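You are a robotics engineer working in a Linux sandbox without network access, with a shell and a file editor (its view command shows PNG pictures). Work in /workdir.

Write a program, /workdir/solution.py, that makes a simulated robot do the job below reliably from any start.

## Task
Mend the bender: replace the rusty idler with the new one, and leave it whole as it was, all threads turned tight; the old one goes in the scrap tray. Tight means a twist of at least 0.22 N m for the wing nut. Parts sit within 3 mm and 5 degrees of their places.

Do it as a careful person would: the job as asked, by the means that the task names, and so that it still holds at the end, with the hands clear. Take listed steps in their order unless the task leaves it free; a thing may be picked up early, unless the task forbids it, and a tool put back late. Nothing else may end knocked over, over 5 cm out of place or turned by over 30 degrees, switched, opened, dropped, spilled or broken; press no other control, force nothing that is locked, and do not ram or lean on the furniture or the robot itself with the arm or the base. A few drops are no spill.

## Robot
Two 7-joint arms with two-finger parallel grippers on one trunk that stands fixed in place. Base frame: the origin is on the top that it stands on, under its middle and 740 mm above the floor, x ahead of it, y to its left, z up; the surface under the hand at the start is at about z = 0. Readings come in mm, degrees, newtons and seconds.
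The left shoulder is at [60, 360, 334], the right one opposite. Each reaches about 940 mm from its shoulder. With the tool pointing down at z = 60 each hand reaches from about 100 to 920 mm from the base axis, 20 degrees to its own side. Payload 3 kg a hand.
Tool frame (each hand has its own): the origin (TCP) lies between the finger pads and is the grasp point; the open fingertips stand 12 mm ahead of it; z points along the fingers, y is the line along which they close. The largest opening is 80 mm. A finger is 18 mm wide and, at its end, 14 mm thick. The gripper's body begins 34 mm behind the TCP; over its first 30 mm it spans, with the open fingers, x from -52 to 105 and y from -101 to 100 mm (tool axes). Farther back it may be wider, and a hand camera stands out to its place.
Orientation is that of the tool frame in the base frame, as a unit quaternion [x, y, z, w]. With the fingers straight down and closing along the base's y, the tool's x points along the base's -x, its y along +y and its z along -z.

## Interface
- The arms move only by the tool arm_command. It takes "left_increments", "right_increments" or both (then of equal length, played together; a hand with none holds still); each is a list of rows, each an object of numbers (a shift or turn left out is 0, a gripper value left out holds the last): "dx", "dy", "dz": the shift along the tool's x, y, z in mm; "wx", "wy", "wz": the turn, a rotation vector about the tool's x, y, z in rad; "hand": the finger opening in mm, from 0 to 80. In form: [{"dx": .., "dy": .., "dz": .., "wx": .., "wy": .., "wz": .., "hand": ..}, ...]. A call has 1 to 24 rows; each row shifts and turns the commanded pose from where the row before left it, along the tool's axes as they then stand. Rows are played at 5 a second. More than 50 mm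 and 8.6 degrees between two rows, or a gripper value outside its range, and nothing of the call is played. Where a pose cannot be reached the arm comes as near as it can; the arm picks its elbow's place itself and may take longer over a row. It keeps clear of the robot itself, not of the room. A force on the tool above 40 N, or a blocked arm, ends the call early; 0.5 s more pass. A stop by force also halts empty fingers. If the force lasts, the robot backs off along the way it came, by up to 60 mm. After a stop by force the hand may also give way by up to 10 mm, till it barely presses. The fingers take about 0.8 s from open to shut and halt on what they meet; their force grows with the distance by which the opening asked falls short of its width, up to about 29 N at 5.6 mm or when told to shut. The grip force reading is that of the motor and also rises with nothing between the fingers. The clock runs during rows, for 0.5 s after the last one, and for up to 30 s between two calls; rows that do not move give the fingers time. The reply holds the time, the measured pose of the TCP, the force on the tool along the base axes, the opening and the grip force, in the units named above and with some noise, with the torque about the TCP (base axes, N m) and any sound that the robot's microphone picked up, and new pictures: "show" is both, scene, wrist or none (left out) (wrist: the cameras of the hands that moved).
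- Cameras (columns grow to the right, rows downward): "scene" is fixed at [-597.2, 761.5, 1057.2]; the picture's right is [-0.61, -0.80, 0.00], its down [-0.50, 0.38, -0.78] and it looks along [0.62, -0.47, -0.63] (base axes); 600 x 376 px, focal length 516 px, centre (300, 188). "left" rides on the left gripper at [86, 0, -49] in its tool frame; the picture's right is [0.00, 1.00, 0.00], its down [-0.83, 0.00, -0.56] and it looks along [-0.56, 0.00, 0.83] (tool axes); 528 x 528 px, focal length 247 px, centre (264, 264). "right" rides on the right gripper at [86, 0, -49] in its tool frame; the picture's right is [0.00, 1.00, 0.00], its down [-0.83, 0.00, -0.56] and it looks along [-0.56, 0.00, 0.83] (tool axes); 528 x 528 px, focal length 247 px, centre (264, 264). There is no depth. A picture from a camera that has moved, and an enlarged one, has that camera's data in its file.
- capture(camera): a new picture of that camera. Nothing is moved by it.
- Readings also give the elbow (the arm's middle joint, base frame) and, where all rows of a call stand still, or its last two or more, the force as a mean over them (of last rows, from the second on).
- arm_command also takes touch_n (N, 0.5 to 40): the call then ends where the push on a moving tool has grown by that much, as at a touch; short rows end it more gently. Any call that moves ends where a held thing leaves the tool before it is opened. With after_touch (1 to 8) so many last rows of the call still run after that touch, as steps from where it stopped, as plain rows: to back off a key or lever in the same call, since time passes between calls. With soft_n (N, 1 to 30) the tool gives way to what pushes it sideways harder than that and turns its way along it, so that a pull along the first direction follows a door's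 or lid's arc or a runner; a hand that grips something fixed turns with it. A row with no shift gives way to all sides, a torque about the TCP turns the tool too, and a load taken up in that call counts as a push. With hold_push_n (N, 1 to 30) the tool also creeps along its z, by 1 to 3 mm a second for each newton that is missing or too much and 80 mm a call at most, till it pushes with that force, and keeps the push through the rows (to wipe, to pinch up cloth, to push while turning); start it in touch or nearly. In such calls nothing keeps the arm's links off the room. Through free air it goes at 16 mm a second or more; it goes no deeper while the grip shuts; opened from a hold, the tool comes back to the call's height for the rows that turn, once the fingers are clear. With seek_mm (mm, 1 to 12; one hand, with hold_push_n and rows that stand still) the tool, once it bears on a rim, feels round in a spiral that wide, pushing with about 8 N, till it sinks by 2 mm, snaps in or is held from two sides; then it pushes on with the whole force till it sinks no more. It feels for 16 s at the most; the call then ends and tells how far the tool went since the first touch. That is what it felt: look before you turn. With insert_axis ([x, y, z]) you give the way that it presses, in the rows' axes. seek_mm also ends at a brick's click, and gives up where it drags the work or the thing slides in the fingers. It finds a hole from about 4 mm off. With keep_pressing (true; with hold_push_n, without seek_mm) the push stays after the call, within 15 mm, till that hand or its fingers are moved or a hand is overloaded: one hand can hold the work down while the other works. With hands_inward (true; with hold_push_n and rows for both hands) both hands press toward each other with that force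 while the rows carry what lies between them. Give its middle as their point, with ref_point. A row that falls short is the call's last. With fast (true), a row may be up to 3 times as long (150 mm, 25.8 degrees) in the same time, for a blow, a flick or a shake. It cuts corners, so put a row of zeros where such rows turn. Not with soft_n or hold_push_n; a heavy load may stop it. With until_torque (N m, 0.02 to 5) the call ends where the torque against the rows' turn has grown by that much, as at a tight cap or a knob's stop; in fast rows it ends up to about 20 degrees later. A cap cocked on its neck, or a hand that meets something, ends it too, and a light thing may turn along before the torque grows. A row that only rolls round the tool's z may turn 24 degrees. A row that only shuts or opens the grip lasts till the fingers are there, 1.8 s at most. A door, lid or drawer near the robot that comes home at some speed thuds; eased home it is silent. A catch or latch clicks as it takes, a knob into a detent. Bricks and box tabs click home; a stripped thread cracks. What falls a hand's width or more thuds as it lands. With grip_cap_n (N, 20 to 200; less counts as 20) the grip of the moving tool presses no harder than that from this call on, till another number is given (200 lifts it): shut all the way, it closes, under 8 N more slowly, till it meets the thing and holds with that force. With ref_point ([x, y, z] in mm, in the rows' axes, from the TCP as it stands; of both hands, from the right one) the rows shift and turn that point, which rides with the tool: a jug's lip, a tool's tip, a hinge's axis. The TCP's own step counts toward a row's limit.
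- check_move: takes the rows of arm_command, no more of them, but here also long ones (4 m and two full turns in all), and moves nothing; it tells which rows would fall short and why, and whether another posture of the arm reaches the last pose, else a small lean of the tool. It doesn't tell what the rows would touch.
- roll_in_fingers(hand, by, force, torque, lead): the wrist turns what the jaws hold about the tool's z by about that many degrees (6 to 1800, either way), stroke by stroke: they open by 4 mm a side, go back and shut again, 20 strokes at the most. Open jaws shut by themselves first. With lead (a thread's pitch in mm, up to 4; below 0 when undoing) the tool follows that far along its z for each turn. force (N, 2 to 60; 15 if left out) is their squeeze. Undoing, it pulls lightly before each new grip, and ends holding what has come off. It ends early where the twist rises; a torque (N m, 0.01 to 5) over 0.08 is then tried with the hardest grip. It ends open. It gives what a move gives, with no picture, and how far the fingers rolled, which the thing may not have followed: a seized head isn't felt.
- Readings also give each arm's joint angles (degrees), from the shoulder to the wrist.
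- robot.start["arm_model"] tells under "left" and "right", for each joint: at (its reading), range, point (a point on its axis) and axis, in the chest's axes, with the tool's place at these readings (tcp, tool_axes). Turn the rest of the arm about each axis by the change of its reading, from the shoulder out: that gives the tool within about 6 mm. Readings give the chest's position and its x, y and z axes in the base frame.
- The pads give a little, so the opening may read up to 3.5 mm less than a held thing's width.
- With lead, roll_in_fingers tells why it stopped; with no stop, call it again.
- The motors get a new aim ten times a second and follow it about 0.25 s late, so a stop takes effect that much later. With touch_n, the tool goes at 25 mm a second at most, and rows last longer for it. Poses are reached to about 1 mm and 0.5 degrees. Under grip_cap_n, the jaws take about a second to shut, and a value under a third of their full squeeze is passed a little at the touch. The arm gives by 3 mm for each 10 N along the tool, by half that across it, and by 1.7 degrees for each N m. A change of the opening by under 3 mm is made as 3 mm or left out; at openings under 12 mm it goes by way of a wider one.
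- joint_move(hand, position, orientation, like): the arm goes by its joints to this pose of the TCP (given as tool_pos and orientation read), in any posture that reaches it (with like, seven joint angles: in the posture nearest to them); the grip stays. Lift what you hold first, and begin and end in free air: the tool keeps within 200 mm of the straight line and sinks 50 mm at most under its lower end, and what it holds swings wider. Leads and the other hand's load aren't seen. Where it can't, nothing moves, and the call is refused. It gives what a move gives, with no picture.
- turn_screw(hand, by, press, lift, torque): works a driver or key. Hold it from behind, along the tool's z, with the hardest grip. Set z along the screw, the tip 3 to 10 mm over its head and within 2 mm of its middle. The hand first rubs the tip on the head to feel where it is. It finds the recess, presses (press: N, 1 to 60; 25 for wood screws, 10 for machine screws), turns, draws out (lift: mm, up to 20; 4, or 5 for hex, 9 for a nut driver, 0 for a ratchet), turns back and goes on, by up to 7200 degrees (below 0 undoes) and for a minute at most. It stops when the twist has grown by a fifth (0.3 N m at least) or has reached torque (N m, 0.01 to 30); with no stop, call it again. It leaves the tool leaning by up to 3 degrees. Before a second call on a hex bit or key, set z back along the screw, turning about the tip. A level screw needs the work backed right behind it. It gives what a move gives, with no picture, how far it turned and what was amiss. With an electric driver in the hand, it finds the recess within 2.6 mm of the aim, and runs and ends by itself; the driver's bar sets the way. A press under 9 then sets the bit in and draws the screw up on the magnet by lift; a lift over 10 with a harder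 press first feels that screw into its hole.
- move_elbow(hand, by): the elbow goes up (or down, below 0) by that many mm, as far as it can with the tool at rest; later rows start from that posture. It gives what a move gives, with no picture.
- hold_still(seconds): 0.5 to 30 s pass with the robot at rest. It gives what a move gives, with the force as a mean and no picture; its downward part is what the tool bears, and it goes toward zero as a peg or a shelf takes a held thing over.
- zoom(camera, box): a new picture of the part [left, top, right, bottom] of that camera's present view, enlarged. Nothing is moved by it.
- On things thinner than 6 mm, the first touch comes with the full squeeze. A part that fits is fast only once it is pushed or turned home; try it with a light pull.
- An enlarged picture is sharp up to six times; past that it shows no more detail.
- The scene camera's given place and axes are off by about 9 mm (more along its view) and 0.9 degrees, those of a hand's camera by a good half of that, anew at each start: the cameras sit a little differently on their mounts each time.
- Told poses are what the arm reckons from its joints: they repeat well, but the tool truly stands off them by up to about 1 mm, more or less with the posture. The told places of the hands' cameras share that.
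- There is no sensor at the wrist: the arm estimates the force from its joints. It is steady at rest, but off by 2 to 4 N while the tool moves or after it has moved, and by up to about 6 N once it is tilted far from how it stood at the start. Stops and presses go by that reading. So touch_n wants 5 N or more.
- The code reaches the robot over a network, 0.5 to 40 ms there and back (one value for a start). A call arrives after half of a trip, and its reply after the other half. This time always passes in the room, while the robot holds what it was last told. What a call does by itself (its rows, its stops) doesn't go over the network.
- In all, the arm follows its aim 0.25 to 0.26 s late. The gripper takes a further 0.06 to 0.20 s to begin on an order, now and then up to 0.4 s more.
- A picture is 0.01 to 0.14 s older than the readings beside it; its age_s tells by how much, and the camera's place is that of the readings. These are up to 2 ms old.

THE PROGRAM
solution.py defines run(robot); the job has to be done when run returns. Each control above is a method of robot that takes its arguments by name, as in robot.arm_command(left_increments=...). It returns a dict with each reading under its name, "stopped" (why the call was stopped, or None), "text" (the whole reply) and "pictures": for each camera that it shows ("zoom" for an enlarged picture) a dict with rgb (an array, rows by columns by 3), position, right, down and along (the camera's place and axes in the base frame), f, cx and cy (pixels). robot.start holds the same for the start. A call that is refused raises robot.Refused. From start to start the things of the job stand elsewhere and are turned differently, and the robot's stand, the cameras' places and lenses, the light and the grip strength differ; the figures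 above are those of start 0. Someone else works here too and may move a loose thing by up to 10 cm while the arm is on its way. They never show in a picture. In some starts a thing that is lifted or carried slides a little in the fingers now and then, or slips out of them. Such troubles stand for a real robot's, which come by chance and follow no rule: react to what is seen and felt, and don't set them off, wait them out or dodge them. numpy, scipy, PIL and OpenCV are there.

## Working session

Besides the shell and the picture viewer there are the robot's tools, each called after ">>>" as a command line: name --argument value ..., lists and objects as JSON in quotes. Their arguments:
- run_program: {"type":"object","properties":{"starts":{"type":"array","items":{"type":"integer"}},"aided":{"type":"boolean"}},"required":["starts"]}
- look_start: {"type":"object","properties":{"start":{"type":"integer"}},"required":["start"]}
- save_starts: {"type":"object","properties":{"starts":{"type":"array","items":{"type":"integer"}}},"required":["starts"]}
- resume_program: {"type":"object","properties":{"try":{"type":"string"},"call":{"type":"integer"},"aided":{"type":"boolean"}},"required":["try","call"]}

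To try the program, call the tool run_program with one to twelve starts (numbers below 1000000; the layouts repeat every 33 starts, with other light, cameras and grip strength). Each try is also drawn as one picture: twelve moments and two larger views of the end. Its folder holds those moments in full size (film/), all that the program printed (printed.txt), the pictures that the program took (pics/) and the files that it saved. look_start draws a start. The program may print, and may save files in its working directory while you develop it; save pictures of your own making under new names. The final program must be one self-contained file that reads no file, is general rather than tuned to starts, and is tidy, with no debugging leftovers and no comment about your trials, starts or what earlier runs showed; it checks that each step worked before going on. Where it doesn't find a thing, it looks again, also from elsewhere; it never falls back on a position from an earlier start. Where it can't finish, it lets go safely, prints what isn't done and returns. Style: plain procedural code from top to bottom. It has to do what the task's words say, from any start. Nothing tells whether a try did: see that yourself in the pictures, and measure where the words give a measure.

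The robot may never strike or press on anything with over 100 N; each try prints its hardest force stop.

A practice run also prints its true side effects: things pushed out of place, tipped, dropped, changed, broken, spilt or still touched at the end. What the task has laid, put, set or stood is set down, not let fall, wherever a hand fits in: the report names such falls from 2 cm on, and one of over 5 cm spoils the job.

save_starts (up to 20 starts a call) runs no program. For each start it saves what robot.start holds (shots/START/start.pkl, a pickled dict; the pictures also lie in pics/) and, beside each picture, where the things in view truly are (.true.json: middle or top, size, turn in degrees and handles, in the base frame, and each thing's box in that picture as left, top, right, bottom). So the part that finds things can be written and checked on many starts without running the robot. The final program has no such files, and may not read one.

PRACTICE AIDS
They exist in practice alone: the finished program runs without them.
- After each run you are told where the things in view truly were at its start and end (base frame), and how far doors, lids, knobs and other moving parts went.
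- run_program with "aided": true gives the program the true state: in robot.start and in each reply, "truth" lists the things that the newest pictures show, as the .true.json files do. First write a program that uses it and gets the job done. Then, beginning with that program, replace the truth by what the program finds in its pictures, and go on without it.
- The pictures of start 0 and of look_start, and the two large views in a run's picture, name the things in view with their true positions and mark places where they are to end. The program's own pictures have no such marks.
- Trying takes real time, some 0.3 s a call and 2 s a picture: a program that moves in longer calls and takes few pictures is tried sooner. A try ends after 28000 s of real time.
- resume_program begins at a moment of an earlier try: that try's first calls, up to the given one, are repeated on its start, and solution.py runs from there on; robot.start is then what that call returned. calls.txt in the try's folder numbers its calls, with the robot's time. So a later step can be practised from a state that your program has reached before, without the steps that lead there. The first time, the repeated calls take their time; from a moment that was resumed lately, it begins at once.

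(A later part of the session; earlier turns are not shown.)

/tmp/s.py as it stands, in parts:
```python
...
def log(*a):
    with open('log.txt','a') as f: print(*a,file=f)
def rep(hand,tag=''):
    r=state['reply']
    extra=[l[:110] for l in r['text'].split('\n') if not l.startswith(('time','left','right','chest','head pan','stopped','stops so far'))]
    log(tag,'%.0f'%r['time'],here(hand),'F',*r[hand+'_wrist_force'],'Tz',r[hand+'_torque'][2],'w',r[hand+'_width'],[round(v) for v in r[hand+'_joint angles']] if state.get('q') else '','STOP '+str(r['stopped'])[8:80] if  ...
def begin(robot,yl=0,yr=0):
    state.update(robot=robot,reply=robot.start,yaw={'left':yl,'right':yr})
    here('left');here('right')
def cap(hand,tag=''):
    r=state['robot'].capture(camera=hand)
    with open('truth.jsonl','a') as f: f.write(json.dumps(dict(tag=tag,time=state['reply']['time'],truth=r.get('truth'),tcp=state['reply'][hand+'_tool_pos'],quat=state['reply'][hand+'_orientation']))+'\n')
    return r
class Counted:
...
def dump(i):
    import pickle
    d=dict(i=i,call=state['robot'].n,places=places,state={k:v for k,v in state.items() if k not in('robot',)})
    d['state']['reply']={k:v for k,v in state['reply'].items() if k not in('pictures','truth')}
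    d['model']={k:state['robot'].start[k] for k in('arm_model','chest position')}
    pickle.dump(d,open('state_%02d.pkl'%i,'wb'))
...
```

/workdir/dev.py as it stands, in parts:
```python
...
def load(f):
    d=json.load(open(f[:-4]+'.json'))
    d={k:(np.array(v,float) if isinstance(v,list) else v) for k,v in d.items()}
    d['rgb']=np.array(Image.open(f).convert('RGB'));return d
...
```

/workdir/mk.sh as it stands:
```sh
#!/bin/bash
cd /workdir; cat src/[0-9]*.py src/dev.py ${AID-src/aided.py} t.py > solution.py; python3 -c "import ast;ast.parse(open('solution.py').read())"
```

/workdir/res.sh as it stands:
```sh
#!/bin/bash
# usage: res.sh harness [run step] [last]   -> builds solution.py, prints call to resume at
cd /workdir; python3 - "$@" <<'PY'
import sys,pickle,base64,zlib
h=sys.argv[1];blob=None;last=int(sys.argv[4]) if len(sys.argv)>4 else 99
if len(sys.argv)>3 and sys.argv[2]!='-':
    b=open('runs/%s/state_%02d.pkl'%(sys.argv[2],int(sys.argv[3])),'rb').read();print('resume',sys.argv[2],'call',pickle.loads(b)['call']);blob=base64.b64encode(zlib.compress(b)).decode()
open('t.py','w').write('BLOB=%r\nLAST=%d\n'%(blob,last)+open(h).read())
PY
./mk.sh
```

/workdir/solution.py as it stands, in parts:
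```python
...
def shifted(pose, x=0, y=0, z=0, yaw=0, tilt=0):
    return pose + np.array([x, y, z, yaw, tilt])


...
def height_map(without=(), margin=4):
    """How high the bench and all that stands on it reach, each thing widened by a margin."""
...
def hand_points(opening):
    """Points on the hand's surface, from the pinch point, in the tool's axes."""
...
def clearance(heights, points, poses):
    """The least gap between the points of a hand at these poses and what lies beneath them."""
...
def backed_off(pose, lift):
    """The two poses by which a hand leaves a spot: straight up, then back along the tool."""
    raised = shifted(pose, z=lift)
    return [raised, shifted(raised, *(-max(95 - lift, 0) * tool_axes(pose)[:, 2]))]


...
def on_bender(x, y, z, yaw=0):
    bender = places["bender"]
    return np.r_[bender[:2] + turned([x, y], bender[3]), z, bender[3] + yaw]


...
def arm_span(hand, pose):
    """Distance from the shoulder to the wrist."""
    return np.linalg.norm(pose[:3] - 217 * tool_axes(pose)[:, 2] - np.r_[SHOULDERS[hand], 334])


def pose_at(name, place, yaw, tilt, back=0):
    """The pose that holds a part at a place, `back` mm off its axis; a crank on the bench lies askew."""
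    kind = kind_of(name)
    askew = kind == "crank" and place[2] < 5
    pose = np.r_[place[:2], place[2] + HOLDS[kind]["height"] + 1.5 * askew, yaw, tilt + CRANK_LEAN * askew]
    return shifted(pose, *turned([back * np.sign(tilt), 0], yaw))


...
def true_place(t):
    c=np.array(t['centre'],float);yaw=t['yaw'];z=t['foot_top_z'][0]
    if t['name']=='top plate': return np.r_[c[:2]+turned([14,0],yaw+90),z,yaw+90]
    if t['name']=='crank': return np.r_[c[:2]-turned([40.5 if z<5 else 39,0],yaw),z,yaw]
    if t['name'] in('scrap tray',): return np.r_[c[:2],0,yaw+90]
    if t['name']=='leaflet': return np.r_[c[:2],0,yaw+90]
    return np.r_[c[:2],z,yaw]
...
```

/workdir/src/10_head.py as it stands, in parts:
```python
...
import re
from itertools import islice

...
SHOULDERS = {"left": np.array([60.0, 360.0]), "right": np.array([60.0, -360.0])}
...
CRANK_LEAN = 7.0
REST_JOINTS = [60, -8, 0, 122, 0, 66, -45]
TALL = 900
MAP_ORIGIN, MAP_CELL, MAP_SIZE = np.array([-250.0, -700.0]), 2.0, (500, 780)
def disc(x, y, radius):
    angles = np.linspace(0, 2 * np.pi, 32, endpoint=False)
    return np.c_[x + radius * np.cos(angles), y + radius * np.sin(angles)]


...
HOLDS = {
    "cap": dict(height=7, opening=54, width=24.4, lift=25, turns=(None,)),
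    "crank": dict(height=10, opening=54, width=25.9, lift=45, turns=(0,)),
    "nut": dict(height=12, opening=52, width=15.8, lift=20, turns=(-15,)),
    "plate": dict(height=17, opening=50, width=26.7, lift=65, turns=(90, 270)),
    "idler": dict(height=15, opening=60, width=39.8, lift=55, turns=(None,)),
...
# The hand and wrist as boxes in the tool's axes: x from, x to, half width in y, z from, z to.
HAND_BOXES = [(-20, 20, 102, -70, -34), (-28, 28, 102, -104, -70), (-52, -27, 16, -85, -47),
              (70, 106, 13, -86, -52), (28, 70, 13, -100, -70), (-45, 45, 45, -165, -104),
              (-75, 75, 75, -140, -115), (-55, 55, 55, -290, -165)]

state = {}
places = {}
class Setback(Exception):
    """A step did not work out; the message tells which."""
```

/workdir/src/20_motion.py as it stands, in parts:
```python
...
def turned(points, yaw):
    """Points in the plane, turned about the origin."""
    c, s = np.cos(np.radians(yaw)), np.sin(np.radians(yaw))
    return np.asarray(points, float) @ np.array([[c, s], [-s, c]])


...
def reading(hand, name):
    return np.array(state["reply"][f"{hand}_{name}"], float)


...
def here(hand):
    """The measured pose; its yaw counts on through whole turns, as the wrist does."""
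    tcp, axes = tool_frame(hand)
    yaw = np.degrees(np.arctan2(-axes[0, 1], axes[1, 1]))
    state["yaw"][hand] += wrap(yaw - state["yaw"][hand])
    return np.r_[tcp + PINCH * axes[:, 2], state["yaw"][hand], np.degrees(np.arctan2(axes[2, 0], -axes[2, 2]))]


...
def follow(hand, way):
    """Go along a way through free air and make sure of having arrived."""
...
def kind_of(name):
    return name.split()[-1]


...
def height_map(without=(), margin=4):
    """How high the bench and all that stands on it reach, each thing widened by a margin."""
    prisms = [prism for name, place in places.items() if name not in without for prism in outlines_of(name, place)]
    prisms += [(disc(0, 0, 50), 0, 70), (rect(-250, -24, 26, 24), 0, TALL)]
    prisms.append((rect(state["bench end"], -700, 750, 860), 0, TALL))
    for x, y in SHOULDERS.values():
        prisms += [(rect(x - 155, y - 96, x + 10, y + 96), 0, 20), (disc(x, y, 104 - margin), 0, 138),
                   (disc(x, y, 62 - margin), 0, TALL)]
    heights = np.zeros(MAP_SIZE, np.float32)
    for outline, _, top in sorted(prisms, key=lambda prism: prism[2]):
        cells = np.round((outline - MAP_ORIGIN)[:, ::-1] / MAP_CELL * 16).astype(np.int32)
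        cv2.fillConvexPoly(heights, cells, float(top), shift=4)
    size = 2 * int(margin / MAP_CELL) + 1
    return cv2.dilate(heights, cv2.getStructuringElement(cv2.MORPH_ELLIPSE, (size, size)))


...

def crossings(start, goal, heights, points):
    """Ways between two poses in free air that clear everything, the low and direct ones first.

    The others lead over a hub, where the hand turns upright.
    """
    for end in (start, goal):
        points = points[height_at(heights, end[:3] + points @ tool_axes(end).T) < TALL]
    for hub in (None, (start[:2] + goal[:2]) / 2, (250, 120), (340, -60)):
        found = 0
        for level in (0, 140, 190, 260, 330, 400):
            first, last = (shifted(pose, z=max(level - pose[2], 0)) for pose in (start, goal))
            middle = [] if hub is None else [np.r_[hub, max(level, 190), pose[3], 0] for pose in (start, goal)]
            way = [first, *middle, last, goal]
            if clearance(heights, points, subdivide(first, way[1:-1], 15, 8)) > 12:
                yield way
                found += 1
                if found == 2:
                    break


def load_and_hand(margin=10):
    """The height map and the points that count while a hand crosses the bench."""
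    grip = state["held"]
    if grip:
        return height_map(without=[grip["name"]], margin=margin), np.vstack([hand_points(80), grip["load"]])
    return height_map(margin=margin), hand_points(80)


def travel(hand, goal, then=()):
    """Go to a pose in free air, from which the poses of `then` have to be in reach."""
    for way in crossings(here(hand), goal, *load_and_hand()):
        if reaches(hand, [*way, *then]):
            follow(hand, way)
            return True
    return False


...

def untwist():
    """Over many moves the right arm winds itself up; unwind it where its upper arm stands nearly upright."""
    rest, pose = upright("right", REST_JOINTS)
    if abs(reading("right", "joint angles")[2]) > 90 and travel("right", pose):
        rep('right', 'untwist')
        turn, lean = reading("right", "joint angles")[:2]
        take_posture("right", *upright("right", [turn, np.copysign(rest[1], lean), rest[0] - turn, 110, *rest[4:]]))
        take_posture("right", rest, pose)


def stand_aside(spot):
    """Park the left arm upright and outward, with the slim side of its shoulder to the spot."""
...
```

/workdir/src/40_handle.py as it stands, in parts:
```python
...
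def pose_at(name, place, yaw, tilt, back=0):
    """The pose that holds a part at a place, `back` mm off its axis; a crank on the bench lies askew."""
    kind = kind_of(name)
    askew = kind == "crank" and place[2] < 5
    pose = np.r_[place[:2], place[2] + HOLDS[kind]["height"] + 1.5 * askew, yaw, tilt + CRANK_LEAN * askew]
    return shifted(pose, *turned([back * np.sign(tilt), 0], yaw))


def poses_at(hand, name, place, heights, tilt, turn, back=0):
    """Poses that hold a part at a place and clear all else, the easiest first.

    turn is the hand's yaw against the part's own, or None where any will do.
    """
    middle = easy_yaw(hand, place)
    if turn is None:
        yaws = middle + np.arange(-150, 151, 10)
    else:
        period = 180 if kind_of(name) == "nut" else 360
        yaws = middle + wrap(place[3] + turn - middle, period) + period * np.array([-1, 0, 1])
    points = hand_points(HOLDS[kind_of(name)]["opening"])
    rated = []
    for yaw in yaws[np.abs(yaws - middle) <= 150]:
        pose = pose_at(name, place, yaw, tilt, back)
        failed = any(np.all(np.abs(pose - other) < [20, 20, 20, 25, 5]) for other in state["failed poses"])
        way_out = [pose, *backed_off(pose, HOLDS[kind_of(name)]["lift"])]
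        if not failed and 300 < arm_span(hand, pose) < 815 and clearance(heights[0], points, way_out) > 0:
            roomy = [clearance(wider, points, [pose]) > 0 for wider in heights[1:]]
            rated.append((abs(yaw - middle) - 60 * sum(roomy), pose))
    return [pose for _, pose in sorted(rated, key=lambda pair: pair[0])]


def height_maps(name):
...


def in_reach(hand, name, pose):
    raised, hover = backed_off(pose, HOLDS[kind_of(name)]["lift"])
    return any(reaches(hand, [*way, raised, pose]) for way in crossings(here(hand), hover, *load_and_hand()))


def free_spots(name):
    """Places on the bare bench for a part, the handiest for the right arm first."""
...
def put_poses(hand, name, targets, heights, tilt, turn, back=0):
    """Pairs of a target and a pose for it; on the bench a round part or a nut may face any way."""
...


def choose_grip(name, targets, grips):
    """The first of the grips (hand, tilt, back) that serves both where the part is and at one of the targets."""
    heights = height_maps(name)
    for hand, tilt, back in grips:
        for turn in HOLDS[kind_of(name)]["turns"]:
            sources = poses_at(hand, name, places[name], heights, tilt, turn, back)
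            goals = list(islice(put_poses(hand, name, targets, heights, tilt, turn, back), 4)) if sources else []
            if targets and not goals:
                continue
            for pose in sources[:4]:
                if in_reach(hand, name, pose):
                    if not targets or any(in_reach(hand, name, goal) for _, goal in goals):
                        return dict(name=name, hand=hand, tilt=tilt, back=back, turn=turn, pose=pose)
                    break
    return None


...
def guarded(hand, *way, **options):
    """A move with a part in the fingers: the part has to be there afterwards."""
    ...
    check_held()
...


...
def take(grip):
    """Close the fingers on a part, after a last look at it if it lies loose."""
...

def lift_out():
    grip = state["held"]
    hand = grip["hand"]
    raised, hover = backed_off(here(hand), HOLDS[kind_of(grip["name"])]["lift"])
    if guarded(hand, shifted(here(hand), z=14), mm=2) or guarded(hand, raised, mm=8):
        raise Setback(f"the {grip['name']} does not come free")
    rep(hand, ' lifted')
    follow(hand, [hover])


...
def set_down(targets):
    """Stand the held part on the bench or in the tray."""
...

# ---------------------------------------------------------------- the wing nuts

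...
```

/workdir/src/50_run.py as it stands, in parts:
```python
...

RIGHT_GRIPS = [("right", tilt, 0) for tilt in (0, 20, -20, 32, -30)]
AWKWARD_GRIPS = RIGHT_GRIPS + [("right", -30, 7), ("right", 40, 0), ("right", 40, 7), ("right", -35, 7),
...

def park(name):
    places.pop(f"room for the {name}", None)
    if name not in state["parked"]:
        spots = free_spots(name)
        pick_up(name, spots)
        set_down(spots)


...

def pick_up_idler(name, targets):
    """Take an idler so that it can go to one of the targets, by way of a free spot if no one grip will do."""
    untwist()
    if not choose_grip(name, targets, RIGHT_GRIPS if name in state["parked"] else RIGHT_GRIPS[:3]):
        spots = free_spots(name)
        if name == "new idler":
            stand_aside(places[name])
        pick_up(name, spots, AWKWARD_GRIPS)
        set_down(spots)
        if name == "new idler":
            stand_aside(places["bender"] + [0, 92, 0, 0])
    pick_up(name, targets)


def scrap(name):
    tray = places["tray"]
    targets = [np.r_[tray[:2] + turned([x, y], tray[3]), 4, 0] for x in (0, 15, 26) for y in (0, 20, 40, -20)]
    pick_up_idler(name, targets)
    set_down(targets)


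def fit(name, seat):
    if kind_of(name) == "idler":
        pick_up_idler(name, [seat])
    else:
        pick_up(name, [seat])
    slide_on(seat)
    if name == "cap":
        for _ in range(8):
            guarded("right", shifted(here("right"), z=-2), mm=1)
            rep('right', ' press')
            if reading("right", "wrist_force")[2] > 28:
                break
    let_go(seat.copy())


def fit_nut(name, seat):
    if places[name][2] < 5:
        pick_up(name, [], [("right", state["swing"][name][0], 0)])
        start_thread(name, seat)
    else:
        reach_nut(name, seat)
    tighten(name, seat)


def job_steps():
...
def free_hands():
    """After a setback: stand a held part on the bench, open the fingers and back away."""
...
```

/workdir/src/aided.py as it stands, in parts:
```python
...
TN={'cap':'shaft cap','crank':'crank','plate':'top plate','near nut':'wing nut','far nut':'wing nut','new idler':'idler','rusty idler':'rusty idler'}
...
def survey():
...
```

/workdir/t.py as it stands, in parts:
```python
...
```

View /tmp/m.png

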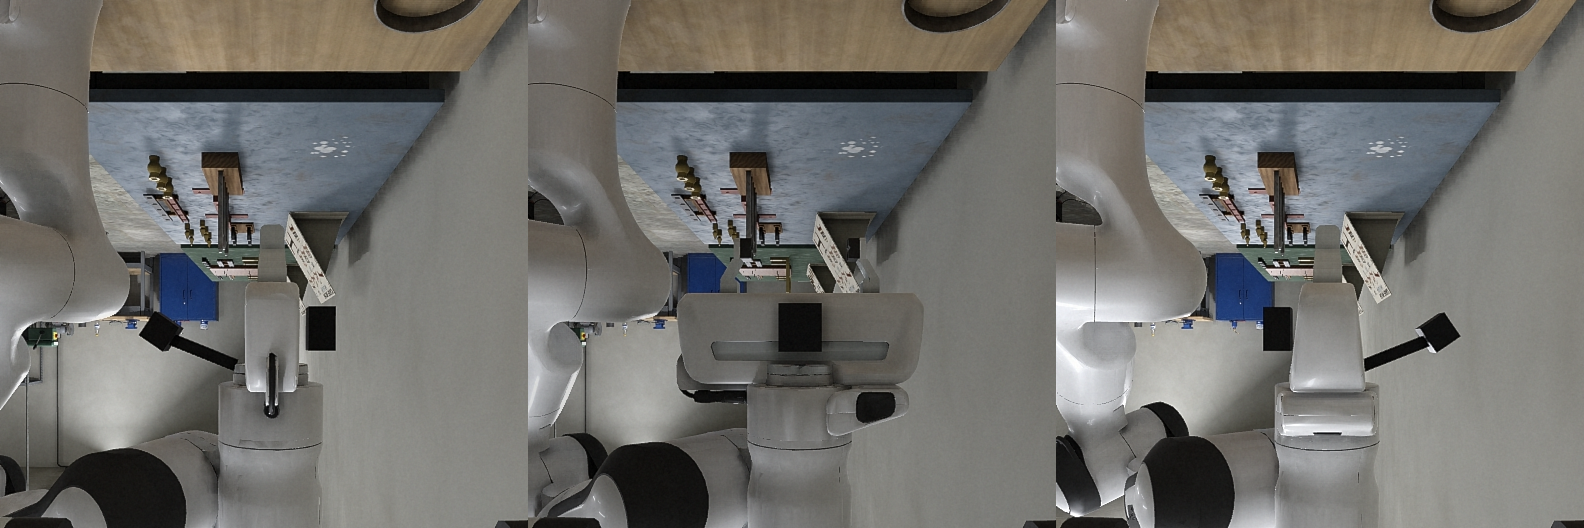

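```bash
cd /workdir && python3 - <<'E'
import re
p='src/10_head.py';s=open(p).read()
s=s.replace('''HAND_BOXES = [(-20, 20, 102, -70, -34), (-28, 28, 102, -104, -70), (-52, -27, 16, -85, -47),
              (70, 106, 13, -86, -52), (28, 70, 13, -100, -70), (-45, 45, 45, -165, -104),
              (-75, 75, 75, -140, -115), (-55, 55, 55, -290, -165)]''','''HAND_BOXES = [(-20, 20, 102, -70, -34), (-28, 28, 102, -112, -70), (-52, -27, 16, -85, -47),
              (70, 106, 13, -86, -52), (28, 70, 13, -100, -70), (-38, 38, 95, -142, -107),
              (-46, 46, 20, -165, -104), (-52, 52, 22, -290, -165), (-22, 22, 52, -290, -165),
              (-40, 40, 40, -290, -165)]''')
open(p,'w').write(s)
E
./res.sh t_aid.py -
cat > layouts.py <<'E'
import json,glob,numpy as np,pickle
exec(open('/workdir/solution.py').read())
stand={**{k:(120,150) for k in (0,1,3,5,7,8,9,10,12,13,14,15,16,18,19,22,25,27,28,32)},**{k:(170,100) for k in (2,4,6,11,21,26,30)},**{k:(170,0) for k in (17,20,23,24,29,31)}}
def things(s):
    return [t for f in glob.glob(f'/workdir/shots/{s}/pics/*.true.json') for t in json.load(open(f))['things'] if 'centre' in t]
def layout(s):
    T=things(s);C=stand[s%33];places.clear()
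    places['bender']=np.r_[C,0,0.];places['tray']=np.r_[C[0]+40,C[1]-320,0,0.]
    places['leaflet']=[true_place(t) for t in T if t['name']=='leaflet'][0]
    I=[true_place(t) for t in T if t['name']=='idler' and t['centre'][2]<20]
    places['new idler']=I[0] if I else np.array({9:[188,414,0,0.],16:[105,511,0,0.]}[s%33])
    for i,d in enumerate(((320,-300),(340,-460))): places['%d hoop'%i]=on_bender(*d,0)
    places['good idler']=on_bender(-14,42,16)
    state['bench end']=C[0]+460
    bare=np.zeros(MAP_SIZE,bool);bare[:int((C[0]+400-MAP_ORIGIN[0])/2),:]=True;state['bare bench']=bare
    state.update(held=None,swing={},parked=set());state['failed poses']=[]
    class R: start=pickle.load(open(f'/workdir/shots/{s}/start.pkl','rb'))
    state['robot']=R
E
cat > /tmp/a.py <<'E'
exec(open('/workdir/layouts.py').read())
for s in range(33):
    layout(s);name='new idler';pl=places[name]
    H=height_map(without=[name],margin=2);pts=hand_points(56)
    out=[]
    for hand in ('right','left'):
      for back in (0,7):
        res={}
        for tilt in range(-40,66,5):
            for yaw in range(0,360,5):
                for h in (0,7):
                    pose=shifted(pose_at(name,pl,yaw,tilt,back),z=h)
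                    if 300<arm_span(hand,pose)<800 and clearance(H,pts,[pose])>0 and clearance(H,pts,backed_off(pose,20))>0: res.setdefault(tilt,[]).append(yaw);break
        n=sum(map(len,res.values()))
        if n:
            out.append('%s b%d n=%d '%(hand[0],back,n)+('' if n>150 else ' '.join('%d:%d..%d(%d)'%(t,v[0],v[-1],len(v)) for t,v in res.items())))
        if n>12: break
      if n>12: break
    print(s,pl[:2],places['leaflet'][[0,1,3]],' | '.join(out)[:330])
E
python3 /tmp/a.py
```

```text
0 [232.  94.] [429. 367.   6.] r b0 n=796 
1 [177. 328.] [441. 410.   3.] r b0 n=7 -35:150..180(7) | r b7 n=22 -35:140..190(11) -30:145..190(10) 55:315..315(1)
2 [218. 300.] [389. 169.   0.] r b0 n=21 -5:135..135(1) 0:130..150(5) 5:135..180(10) 10:25..25(1) 15:20..25(2) 20:20..25(2)
3 [206. 415.] [422. 374.   2.] r b0 n=20 -25:155..165(3) -20:155..165(3) -15:160..170(3) -10:165..175(3) -5:165..185(5) 25:335..335(1) 30:335..340(2)
4 [324.  62.] [462. 358.   2.] r b0 n=714 
5 [235. 164.] [409. 412.  -3.] r b0 n=328 
6 [283.  94.] [473. 189.  -5.] r b0 n=334 
7 [235. 101.] [401. 337.  -5.] r b0 n=228 
8 [ 17. 150.] [400. 269. -16.] r b0 n=294 
9 [188. 414.] [403. 225.  13.] 
10 [262.  65.] [379. 405.  13.] r b0 n=1148 
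11 [181. 350.] [445. 361.   2.] r b0 n=7 -35:160..190(7) | r b7 n=21 -35:150..195(10) -30:150..200(11)
12 [ 29. 167.] [332. 469. -19.] r b0 n=162 
13 [186. 327.] [403. 227.  -2.] r b0 n=8 -35:140..140(1) -30:140..150(3) -25:155..170(4) | r b7 n=17 -35:135..140(2) -30:140..145(2) -25:135..205(7) -20:150..175(6)
14 [280. 366.] [448. 343.  -3.] r b0 n=192 
15 [166. 401.] [408. 394.   9.] 
16 [105. 511.] [385. 409.   5.] l b0 n=114 -35:215..290(16) 35:35..110(5) 40:20..125(22) 45:40..130(19) 50:45..130(18) 55:50..130(17) 60:55..135(17)
17 [102. 223.] [458. 242. -15.] r b0 n=101 -35:85..150(6) -30:85..150(14) -25:65..145(17) -20:70..145(16) -15:70..145(8) 40:330..335(2) 45:270..335(14) 50:280..340(13) 55:280..320(9) 60:280..310(2)
18 [250. 215.] [434. 380.  -9.] r b0 n=229 
19 [267. 105.] [434. 252.   1.] r b0 n=420 
20 [ 76. 181.] [425. 280. -21.] r b0 n=210 
21 [301. 240.] [475. 349.  -6.] r b0 n=315 
22 [  0. 214.] [347. 470. -10.] r b0 n=122 -35:15..115(6) -30:20..115(7) -25:20..115(9) -20:25..110(15) -15:25..110(17) -10:30..105(16) -5:35..105(15) 0:65..80(4) 25:200..295(2) 30:200..295(4) 35:195..300(7) 40:195..210(4) 45:195..210(4) 50:190..205(4) 55:190..205(4) 60:185..200(4)
23 [ 63. 205.] [459. 292.  16.] r b0 n=125 -35:100..100(1) -30:100..140(9) -25:45..135(10) -20:50..135(18) -15:50..130(17) -10:55..130(16) -5:55..125(15) 25:225..225(1) 30:315..320(2) 35:305..320(4) 40:290..325(8) 45:295..325(7) 50:295..325(7) 55:295..330(8) 60:310..325(2)
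24 [ 41. 141.] [423. 274.   8.] r b0 n=313 
25 [231. 393.] [434. 399.   3.] r b0 n=96 -30:135..145(3) -25:135..150(4) -20:140..155(4) -15:140..165(6) -10:145..200(12) -5:150..235(18) 0:160..225(14) 5:55..330(13) 10:325..330(2) 15:320..330(3) 20:320..335(4) 25:315..345(7) 30:315..340(6)
26 [250. 323.] [487. 302.  -3.] r b0 n=405 
27 [277. 107.] [465. 381.   1.] r b0 n=1120 
28 [ 10. 149.] [429. 397.   4.] r b0 n=317 
29 [ 98. 229.] [494. 139.  -3.] r b0 n=72 -35:90..145(5) -30:85..145(13) -25:70..145(16) -20:100..105(2) 45:270..325(12) 50:270..325(11) 55:280..325(10) 60:300..320(3)
30 [ 71. 230.] [448. 388.  17.] r b0 n=7 -35:105..105(1) -30:100..115(4) -25:95..100(2) | r b7 n=12 -30:105..115(3) -25:55..115(7) -20:100..105(2)
31 [125. 211.] [414. 116.   6.] r b0 n=198 
32 [274. 216.] [441. 386.   1.] r b0 n=392 
```

```bash
cd /workdir && grep -A3 "SETBACK the right" runs/035_start30/log.txt | cut -c1-250; grep -n "" runs/035_start30/calls.txt | tail -12 | cut -c1-260; grep -E "grip |took" runs/035_start1/log.txt | sed 's/  */ /g' | cut -c1-170 | sed -n '8,14p'
```

```text
SETBACK the right hand did not get through: out of reach
 549 [ 71.9 229.8  69.  103.8 -30.2] F -1.0 1.6 -0.8 Tz 0.01 w 59.7 [-69, -32, 164, 121, 103, 11, -105]  
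untwist 557 [314.1  81.3 364.8 105.2   0. ] F -1.7 2.6 -0.2 Tz -0.12 w 71.7 [-56, 17, 121, 122, -16, 68, -33]  
posture 558 [358.5  94.5 408.3 107.1   0.1] F -2.6 1.5 -1.8 Tz -0.19 w 71.7 [-56, 8, 115, 110, -7, 74, -45]  
341:341 557.3 s arm_command
342:342 558.4 s joint_move
343:343 562.4 s joint_move
344:344 562.9 s check_move
345:345 564.0 s arm_command
346:346 564.8 s joint_move
347:347 565.4 s check_move
348:348 566.6 s arm_command
349:349 567.4 s joint_move
350:350 568.0 s check_move
351:351 569.1 s arm_command
352:352 569.9 s joint_move
took rusty idler 729 [105.5 107.5 31.7 269.4 19.6] F -1.0 -0.6 2.9 Tz 0.06 w 39.8 [33, 35, 38, 137, -108, 12, -101] 
grip {'name': 'new idler', 'hand': 'right', 'tilt': -30, 'back': 7, 'turn': None, 'pose': array([184. , 327.4, 15. , 175.3, -30. ])}
took new idler 774 [183.8 327.1 15.1 175.6 -29.9] F 0.8 -1.6 0.7 Tz -0.14 w 39.4 [-84, -62, 148, 77, 64, 70, -135] 
grip {'name': 'new idler', 'hand': 'right', 'tilt': 0, 'back': 0, 'turn': None, 'pose': array([359.7, -29.7, 15. , 92.8, 0. ])}
took new idler 818 [359.3 -30.3 15. 92.9 0.3] F -0.6 0.8 1.7 Tz 0.03 w 39.8 [51, 24, -2, 145, 3, 11, -47] 
grip {'name': 'plate', 'hand': 'right', 'tilt': 0, 'back': 0, 'turn': 90, 'pose': array([195.1, -44.6, 17. , 0. , 0. ])}
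took plate 854 [194.6 -44.8 17.3 0. -0.2] F -0.5 1.0 1.5 Tz 0.14 w 26.6 [64, 16, 0, 163, -11, 1, 75] 
```

```bash
cd /workdir && cat > /tmp/a.py <<'E'
exec(open('/workdir/layouts.py').read())
for s in (9,15,30,1,11,13,3,2):
    layout(s);name='new idler';pl=places[name]
    H=height_map(without=[name],margin=2);pts=hand_points(80)
    print(s,pl[:2],places['leaflet'][[0,1,3]])
    for hand in ('right','left'):
      for back,side in ((0,16),(0,-16),(7,16),(7,-16)):
        res={}
        for tilt in range(-40,66,5):
            for yaw in range(0,360,5):
                pose=shifted(pose_at(name,pl,yaw,tilt,back),*turned([0,side],yaw),z=np.clip((abs(tilt-10)-35)*0.7,0,9))
                if 300<arm_span(hand,pose)<812 and clearance(H,pts,[pose])>0 and clearance(H,pts,backed_off(pose,20))>0: res.setdefault(tilt,[]).append((yaw,arm_span(hand,pose)))
        n=sum(map(len,res.values()))
        if n: print('   %s b%d s%d n=%d '%(hand[0],back,side,n)+('' if n>150 else ' '.join('%d:%d..%d(%d)[%d]'%(t,v[0][0],v[-1][0],len(v),min(x[1] for x in v)) for t,v in res.items()))[:230])
E
python3 /tmp/a.py
```

```text
9 [188. 414.] [403. 225.  13.]
15 [166. 401.] [408. 394.   9.]
30 [ 71. 230.] [448. 388.  17.]
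   r b0 s16 n=16 -40:110..110(1)[477] -35:100..110(3)[483] -30:100..120(5)[497] -25:90..120(7)[511]
   r b0 s-16 n=3 -30:100..105(2)[504] -25:100..100(1)[518]
   r b7 s16 n=18 -35:110..110(1)[481] -30:105..120(4)[491] -25:90..120(6)[505] -20:90..120(6)[520] -15:125..125(1)[541]
   r b7 s-16 n=6 -30:105..105(1)[502] -25:105..105(1)[516] -20:100..105(2)[527] 40:310..315(2)[500]
   l b0 s16 n=1 -40:110..110(1)[305]
   l b7 s-16 n=2 40:310..315(2)[306]
1 [177. 328.] [441. 410.   3.]
   r b0 s16 n=11 -40:145..180(8)[651] -35:175..180(2)[715] -30:175..175(1)[710]
   r b0 s-16 n=14 -40:150..180(7)[693] -35:150..180(7)[693]
   r b7 s16 n=26 -40:140..190(11)[637] -35:170..190(5)[706] -30:170..190(5)[702] -25:175..190(4)[707] 50:315..315(1)[653]
   r b7 s-16 n=38 -40:135..190(12)[655] -35:135..190(12)[659] -30:135..180(10)[664] -25:135..155(4)[671]
   l b7 s16 n=10 -40:150..190(9)[300] 50:315..315(1)[338]
   l b7 s-16 n=9 -40:140..180(9)[300]
11 [181. 350.] [445. 361.   2.]
   r b0 s16 n=20 -40:155..195(9)[695] -35:160..195(8)[705] -30:185..195(3)[751]
   r b0 s-16 n=14 -40:160..190(7)[738] -35:160..190(7)[736]
   r b7 s16 n=34 -40:150..200(7)[682] -35:150..205(12)[683] -30:160..205(10)[704] -25:185..205(5)[746]
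   r b7 s-16 n=27 -40:150..190(6)[713] -35:150..195(10)[714] -30:150..190(9)[715] -25:150..155(2)[718]
   l b7 s16 n=5 -40:160..200(5)[300]
   l b7 s-16 n=6 -40:150..190(6)[300]
13 [186. 327.] [403. 227.  -2.]
   r b0 s16 n=1 -25:175..175(1)[708]
   r b0 s-16 n=9 -30:135..145(3)[669] -25:135..155(5)[676] -20:135..135(1)[682]
   r b7 s16 n=4 -20:175..175(1)[704] -15:190..200(3)[716]
   r b7 s-16 n=17 -30:125..140(4)[648] -25:125..145(5)[657] -20:130..150(5)[672] -15:130..140(3)[681]
3 [206. 415.] [422. 374.   2.]
   r b0 s16 n=49 -30:155..155(1)[763] -25:155..165(3)[765] -20:155..185(7)[766] -15:160..195(8)[773] -10:170..210(9)[781] -5:190..230(9)[787] 0:215..225(3)[784] 15:340..340(1)[804] 20:335..345(3)[797] 25:335..340(2)[796] 30:330..340(3)[786]
   r b0 s-16 n=7 -20:155..155(1)[797] -15:160..165(2)[804] -10:165..165(1)[809] -5:170..170(1)[811] 0:180..185(2)[810]
   r b7 s16 n=50 -30:150..150(1)[753] -25:150..155(2)[756] -20:155..165(3)[765] -15:155..180(6)[767] -10:160..205(10)[773] -5:170..230(13)[780] 0:215..225(3)[784] 10:340..340(1)[805] 15:335..345(3)[798] 20:330..345(4)[789] 25:330..340(3)[786] 30:3
   r b7 s-16 n=9 -20:150..150(1)[789] -15:155..155(1)[798] -10:160..165(2)[805] -5:165..170(2)[809] 0:180..185(2)[810] 35:330..330(1)[752]
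   l b0 s16 n=9 -40:255..255(1)[306] 40:60..65(2)[308] 45:55..65(3)[326] 50:65..65(1)[341] 55:70..70(1)[351] 60:70..70(1)[367]
   l b0 s-16 n=7 -40:230..245(4)[303] -35:215..225(3)[302]
   l b7 s16 n=19 -40:260..260(1)[307] 30:5..5(1)[301] 35:35..35(1)[316] 40:55..75(5)[303] 45:60..75(4)[320] 50:65..75(3)[336] 55:70..75(2)[351] 60:70..75(2)[366]
   l b7 s-16 n=10 -40:230..250(5)[304] -35:220..235(4)[301] 60:90..90(1)[359]
2 [218. 300.] [389. 169.   0.]
   r b0 s16 n=11 -15:130..130(1)[642] -10:125..135(3)[650] -5:125..140(4)[662] 0:130..140(3)[672]
   r b0 s-16 n=12 5:15..145(2)[681] 10:15..25(3)[691] 15:10..25(4)[697] 20:5..15(3)[700]
   r b7 s16 n=8 -10:135..135(1)[650] -5:130..135(2)[658] 0:130..140(3)[672] 5:175..175(1)[667] 15:30..30(1)[742]
   r b7 s-16 n=16 5:15..145(5)[685] 10:10..25(4)[691] 15:5..20(4)[695] 20:0..10(3)[696]
```

```bash
cd /workdir && python3 - <<'E'
def sub(p,a,b):
    s=open(p).read();assert s.count(a)==1,(p,a,s.count(a));open(p,'w').write(s.replace(a,b))
H,M,K,R='src/10_head.py','src/20_motion.py','src/40_handle.py','src/50_run.py'
sub(H,'REST_JOINTS = [60, -8, 0, 122, 0, 66, -45]','REST_JOINTS = [55, 8, 0, 110, 0, 62, -45]\nHUBS = {"right": [(250, 120), (340, -60)], "left": [(400, 380)]}')
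sub(H,'turns=(-15,))','turns=(-15, 0, 15))')
sub(M,'disc(x, y, 104 - margin)','disc(x, y, 103 - margin / 2)')
sub(M,'def crossings(start, goal, heights, points):','def crossings(hand, goal):')
sub(M,'''    for end in (start, goal):
        points =''','''    start, (heights, points) = here(hand), load_and_hand()
    for end in (start, goal):
        points =''')
sub(M,'(start[:2] + goal[:2]) / 2, (250, 120), (340, -60)):','(start[:2] + goal[:2]) / 2, *HUBS[hand]):')
sub(M,'for way in crossings(here(hand), goal, *load_and_hand()):','for way in crossings(hand, goal):')
sub(M,'def untwist():','def untwist(limit=90):')
sub(M,'[2]) > 90 and travel','[2]) > limit and travel')
sub(M,'rest[0] - turn, 110, *rest[4:]]))','rest[0] - turn, *rest[3:]]))')
sub(K,'for way in crossings(here(hand), hover, *load_and_hand()))','for way in crossings(hand, hover))')
sub(K,'''    pose = np.r_[place[:2], place[2] + HOLDS[kind]["height"] + 1.5 * askew, yaw, tilt + CRANK_LEAN * askew]
''','''    higher = 1.5 * askew + np.clip(0.7 * (abs(tilt - 10) - 35), 0, 8)
    pose = np.r_[place[:2], place[2] + HOLDS[kind]["height"] + higher, yaw, tilt + CRANK_LEAN * askew]
''')
sub(K,'np.arange(-150, 151, 10)','np.arange(-150, 151, 6)')
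sub(K,'< [20, 20, 20, 25, 5])','< [20, 20, 20, 10, 3])')
sub(K,'300 < arm_span(hand, pose) < 815','300 < arm_span(hand, pose) < 802')
sub(K,'''    heights = height_maps(name)
    for hand, tilt, back in grips:
        for turn in HOLDS[kind_of(name)]["turns"]:
            sources = poses_at(hand, name, places[name], heights, tilt, turn, back)
            goals = list(islice(put_poses(hand, name, targets, heights, tilt, turn, back), 4)) if sources else []
            if targets and not goals:
                continue
            for pose in sources[:4]:
                if in_reach(hand, name, pose):
                    if not targets or any(in_reach(hand, name, goal) for _, goal in goals):
                        return dict(name=name, hand=hand, tilt=tilt, back=back, turn=turn, pose=pose)
                    break
    return None
''','''    heights = height_maps(name)
    for tight, (hand, tilt, back), turn in product((False, True), grips, HOLDS[kind_of(name)]["turns"]):
        sources = poses_at(hand, name, places[name], heights if tight else heights[1:], tilt, turn, back)
        pose = next((pose for pose in sources[:6] if in_reach(hand, name, pose)), None)
        if pose is None:
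            continue
        goals = islice(put_poses(hand, name, targets, heights, tilt, turn, back), 6)
        if not targets or any(in_reach(hand, name, goal) for _, goal in goals):
            return dict(name=name, hand=hand, tilt=tilt, back=back, turn=turn, pose=pose)
    return None
''')
sub(H,'from itertools import islice','from itertools import islice, product')
s=open(R).read()
a=s.index('RIGHT_GRIPS = ');b=s.index('def park(name)')
s=s[:a]+'''PLAIN_GRIPS = [("right", tilt, 0) for tilt in (0, 10, -10, 20, -20)]
STEEP_TILTS = sorted(range(-35, 61, 5), key=abs)
ALL_GRIPS = {hand: [(hand, tilt, back) for back in (0, 7) for tilt in STEEP_TILTS] for hand in SHOULDERS}


def pick_up(name, targets, grips):
    """Take a part with one of the grips that also serves at one of the targets; False if there is none."""
    grip = choose_grip(name, targets, grips)
    if grip:
        log('grip', grip)
        take(grip)
        lift_out()
    return bool(grip)


def handy_spots(name, grips):
    """Free spots from which one of the grips can take a part again with room to spare."""
    heights, turn = height_maps(name)[1:], HOLDS[kind_of(name)]["turns"][0]
    any_way = None if kind_of(name) == "nut" else turn
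    spots = free_spots(name)
    handy = (spot for spot in spots if poses_at("right", name, spot, heights, grips[0][1], any_way))
    return list(islice(handy, 40)) or spots


def relay(name, grips):
    """Move a part that stands awkwardly to a handy spot, by any grip of either hand."""
    spots = handy_spots(name, grips)
    idler = kind_of(name) == "idler"
    untwist(limit=25)
    if places[name][1] > 150 and places[name][2] < 5:
        stand_aside(places[name])
    if not pick_up(name, spots, ALL_GRIPS["right"][:None if idler else 13]):
        if not (idler and travel("right", np.array([330, -400, 330, 0, 0])) and pick_up(name, spots, ALL_GRIPS["left"])):
            raise Setback(f"no grip reaches the {name}")
    set_down(spots)
    stand_aside(places["bender"] + [0, 92, 0, 0])


def fetch(name, targets, grips=PLAIN_GRIPS):
    untwist()
    if not pick_up(name, targets, grips):
        relay(name, grips)
        if not pick_up(name, targets, grips):
            raise Setback(f"no grip reaches the {name}")


'''+s[b:]
a=s.index('def pick_up_idler');b=s.index('def scrap')
s=s[:a]+s[b:]
s=s.replace('''        spots = free_spots(name)
        pick_up(name, spots)
        set_down(spots)''','''        spots = handy_spots(name, PLAIN_GRIPS)
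        fetch(name, spots)
        set_down(spots)''')
s=s.replace('''        lift_out()
        set_down(free_spots(name))''','''        lift_out()
        set_down(handy_spots(name, [("right", state["swing"][name][0], 0)]))''')
s=s.replace('pick_up_idler(name, targets)','fetch(name, targets, PLAIN_GRIPS + [("right", 32, 0), ("right", -30, 0)])')
s=s.replace('''    if kind_of(name) == "idler":
        pick_up_idler(name, [seat])
    else:
        pick_up(name, [seat])
''','''    fetch(name, [seat])
''')
s=s.replace('pick_up(name, [], [("right", state','fetch(name, [], [("right", state')
s=s.replace('''        for _ in range(8):
            guarded("right", shifted(here("right"), z=-2), mm=1)
            rep('right', ' press')
            if reading("right", "wrist_force")[2] > 28:
                break
''','''        press_home()
''')
open(R,'w').write(s)
s=open(K).read()
s=s.replace('''# ---------------------------------------------------------------- the wing nuts''','''def press_home():
    """Push the held cap down until it snaps."""
    for _ in range(12):
        guarded("right", shifted(here("right"), z=-2), mm=1)
        rep('right', ' press')
        if "snap" in state["reply"]["text"]:
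            return
        if state["reply"]["stopped"] or reading("right", "wrist_force")[2] > 38:
            break
    raise Setback("the cap does not snap on")


# ---------------------------------------------------------------- the wing nuts''')
open(K,'w').write(s)
E
cat > t_fetch.py <<'E'
import time as _t
def run(robot):
    try: run0(robot)
    except Exception as e:
        import traceback;log(traceback.format_exc());print('CRASH',repr(e)[:100])
def run0(robot):
    begin(Counted(robot));state.update(held=None,swing={},parked=set(),q=1);state['failed poses']=[]
    survey()
    steps=job_steps()
    def idl(name):
        keep={k:places.pop(k) for k in('plate','near nut','far nut','rusty idler')}
        try:
            untwist()
            g=choose_grip(name,[keep['rusty idler']],PLAIN_GRIPS);log('direct',g)
        finally: places.update(keep)
        if g:
            take(g);lift_out();set_down(handy_spots(name,PLAIN_GRIPS))
        else: relay(name,PLAIN_GRIPS)
    for i,(step,*args) in enumerate(steps[:2]+[(idl,'new idler')]):
        dump(i);t0=_t.process_time();n0=state['robot'].n
        for k in range(5):
            try:
                step(*args);break
            except Setback as e:
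                log('SETBACK',e);rep('right');print(step.__name__,args[0],str(e)[:100])
                if k==4: return
                free_hands()
                if 'slipped' in str(e):
                    follow('right',[np.r_[here('right')[:2],200,here('right')[3:]]])
                    T=[t for t in cap('right','lost')['truth'] if t['name']==TN[args[0]]];log('LOST',[(t.get('centre'),t.get('yaw'),t.get('tilt'),t.get('foot_top_z')) for t in T])
                    t=min(T,key=lambda t:np.linalg.norm(true_place(t)[:2]-places[args[0]][:2]));places[args[0]]=true_place(t)
        log('== done',i,step.__name__,args[0],'cpu %.1f'%(_t.process_time()-t0),'t',state['reply']['time'],'calls',state['robot'].n-n0)
    dump(3);print('all done')
E
./res.sh t_fetch.py -; grep -n "16\b" src/aided.py | head -3
```

```text
36:    p=get('top plate')[0];places['bender']=np.r_[p[:2]-[16,0],0,0]
```

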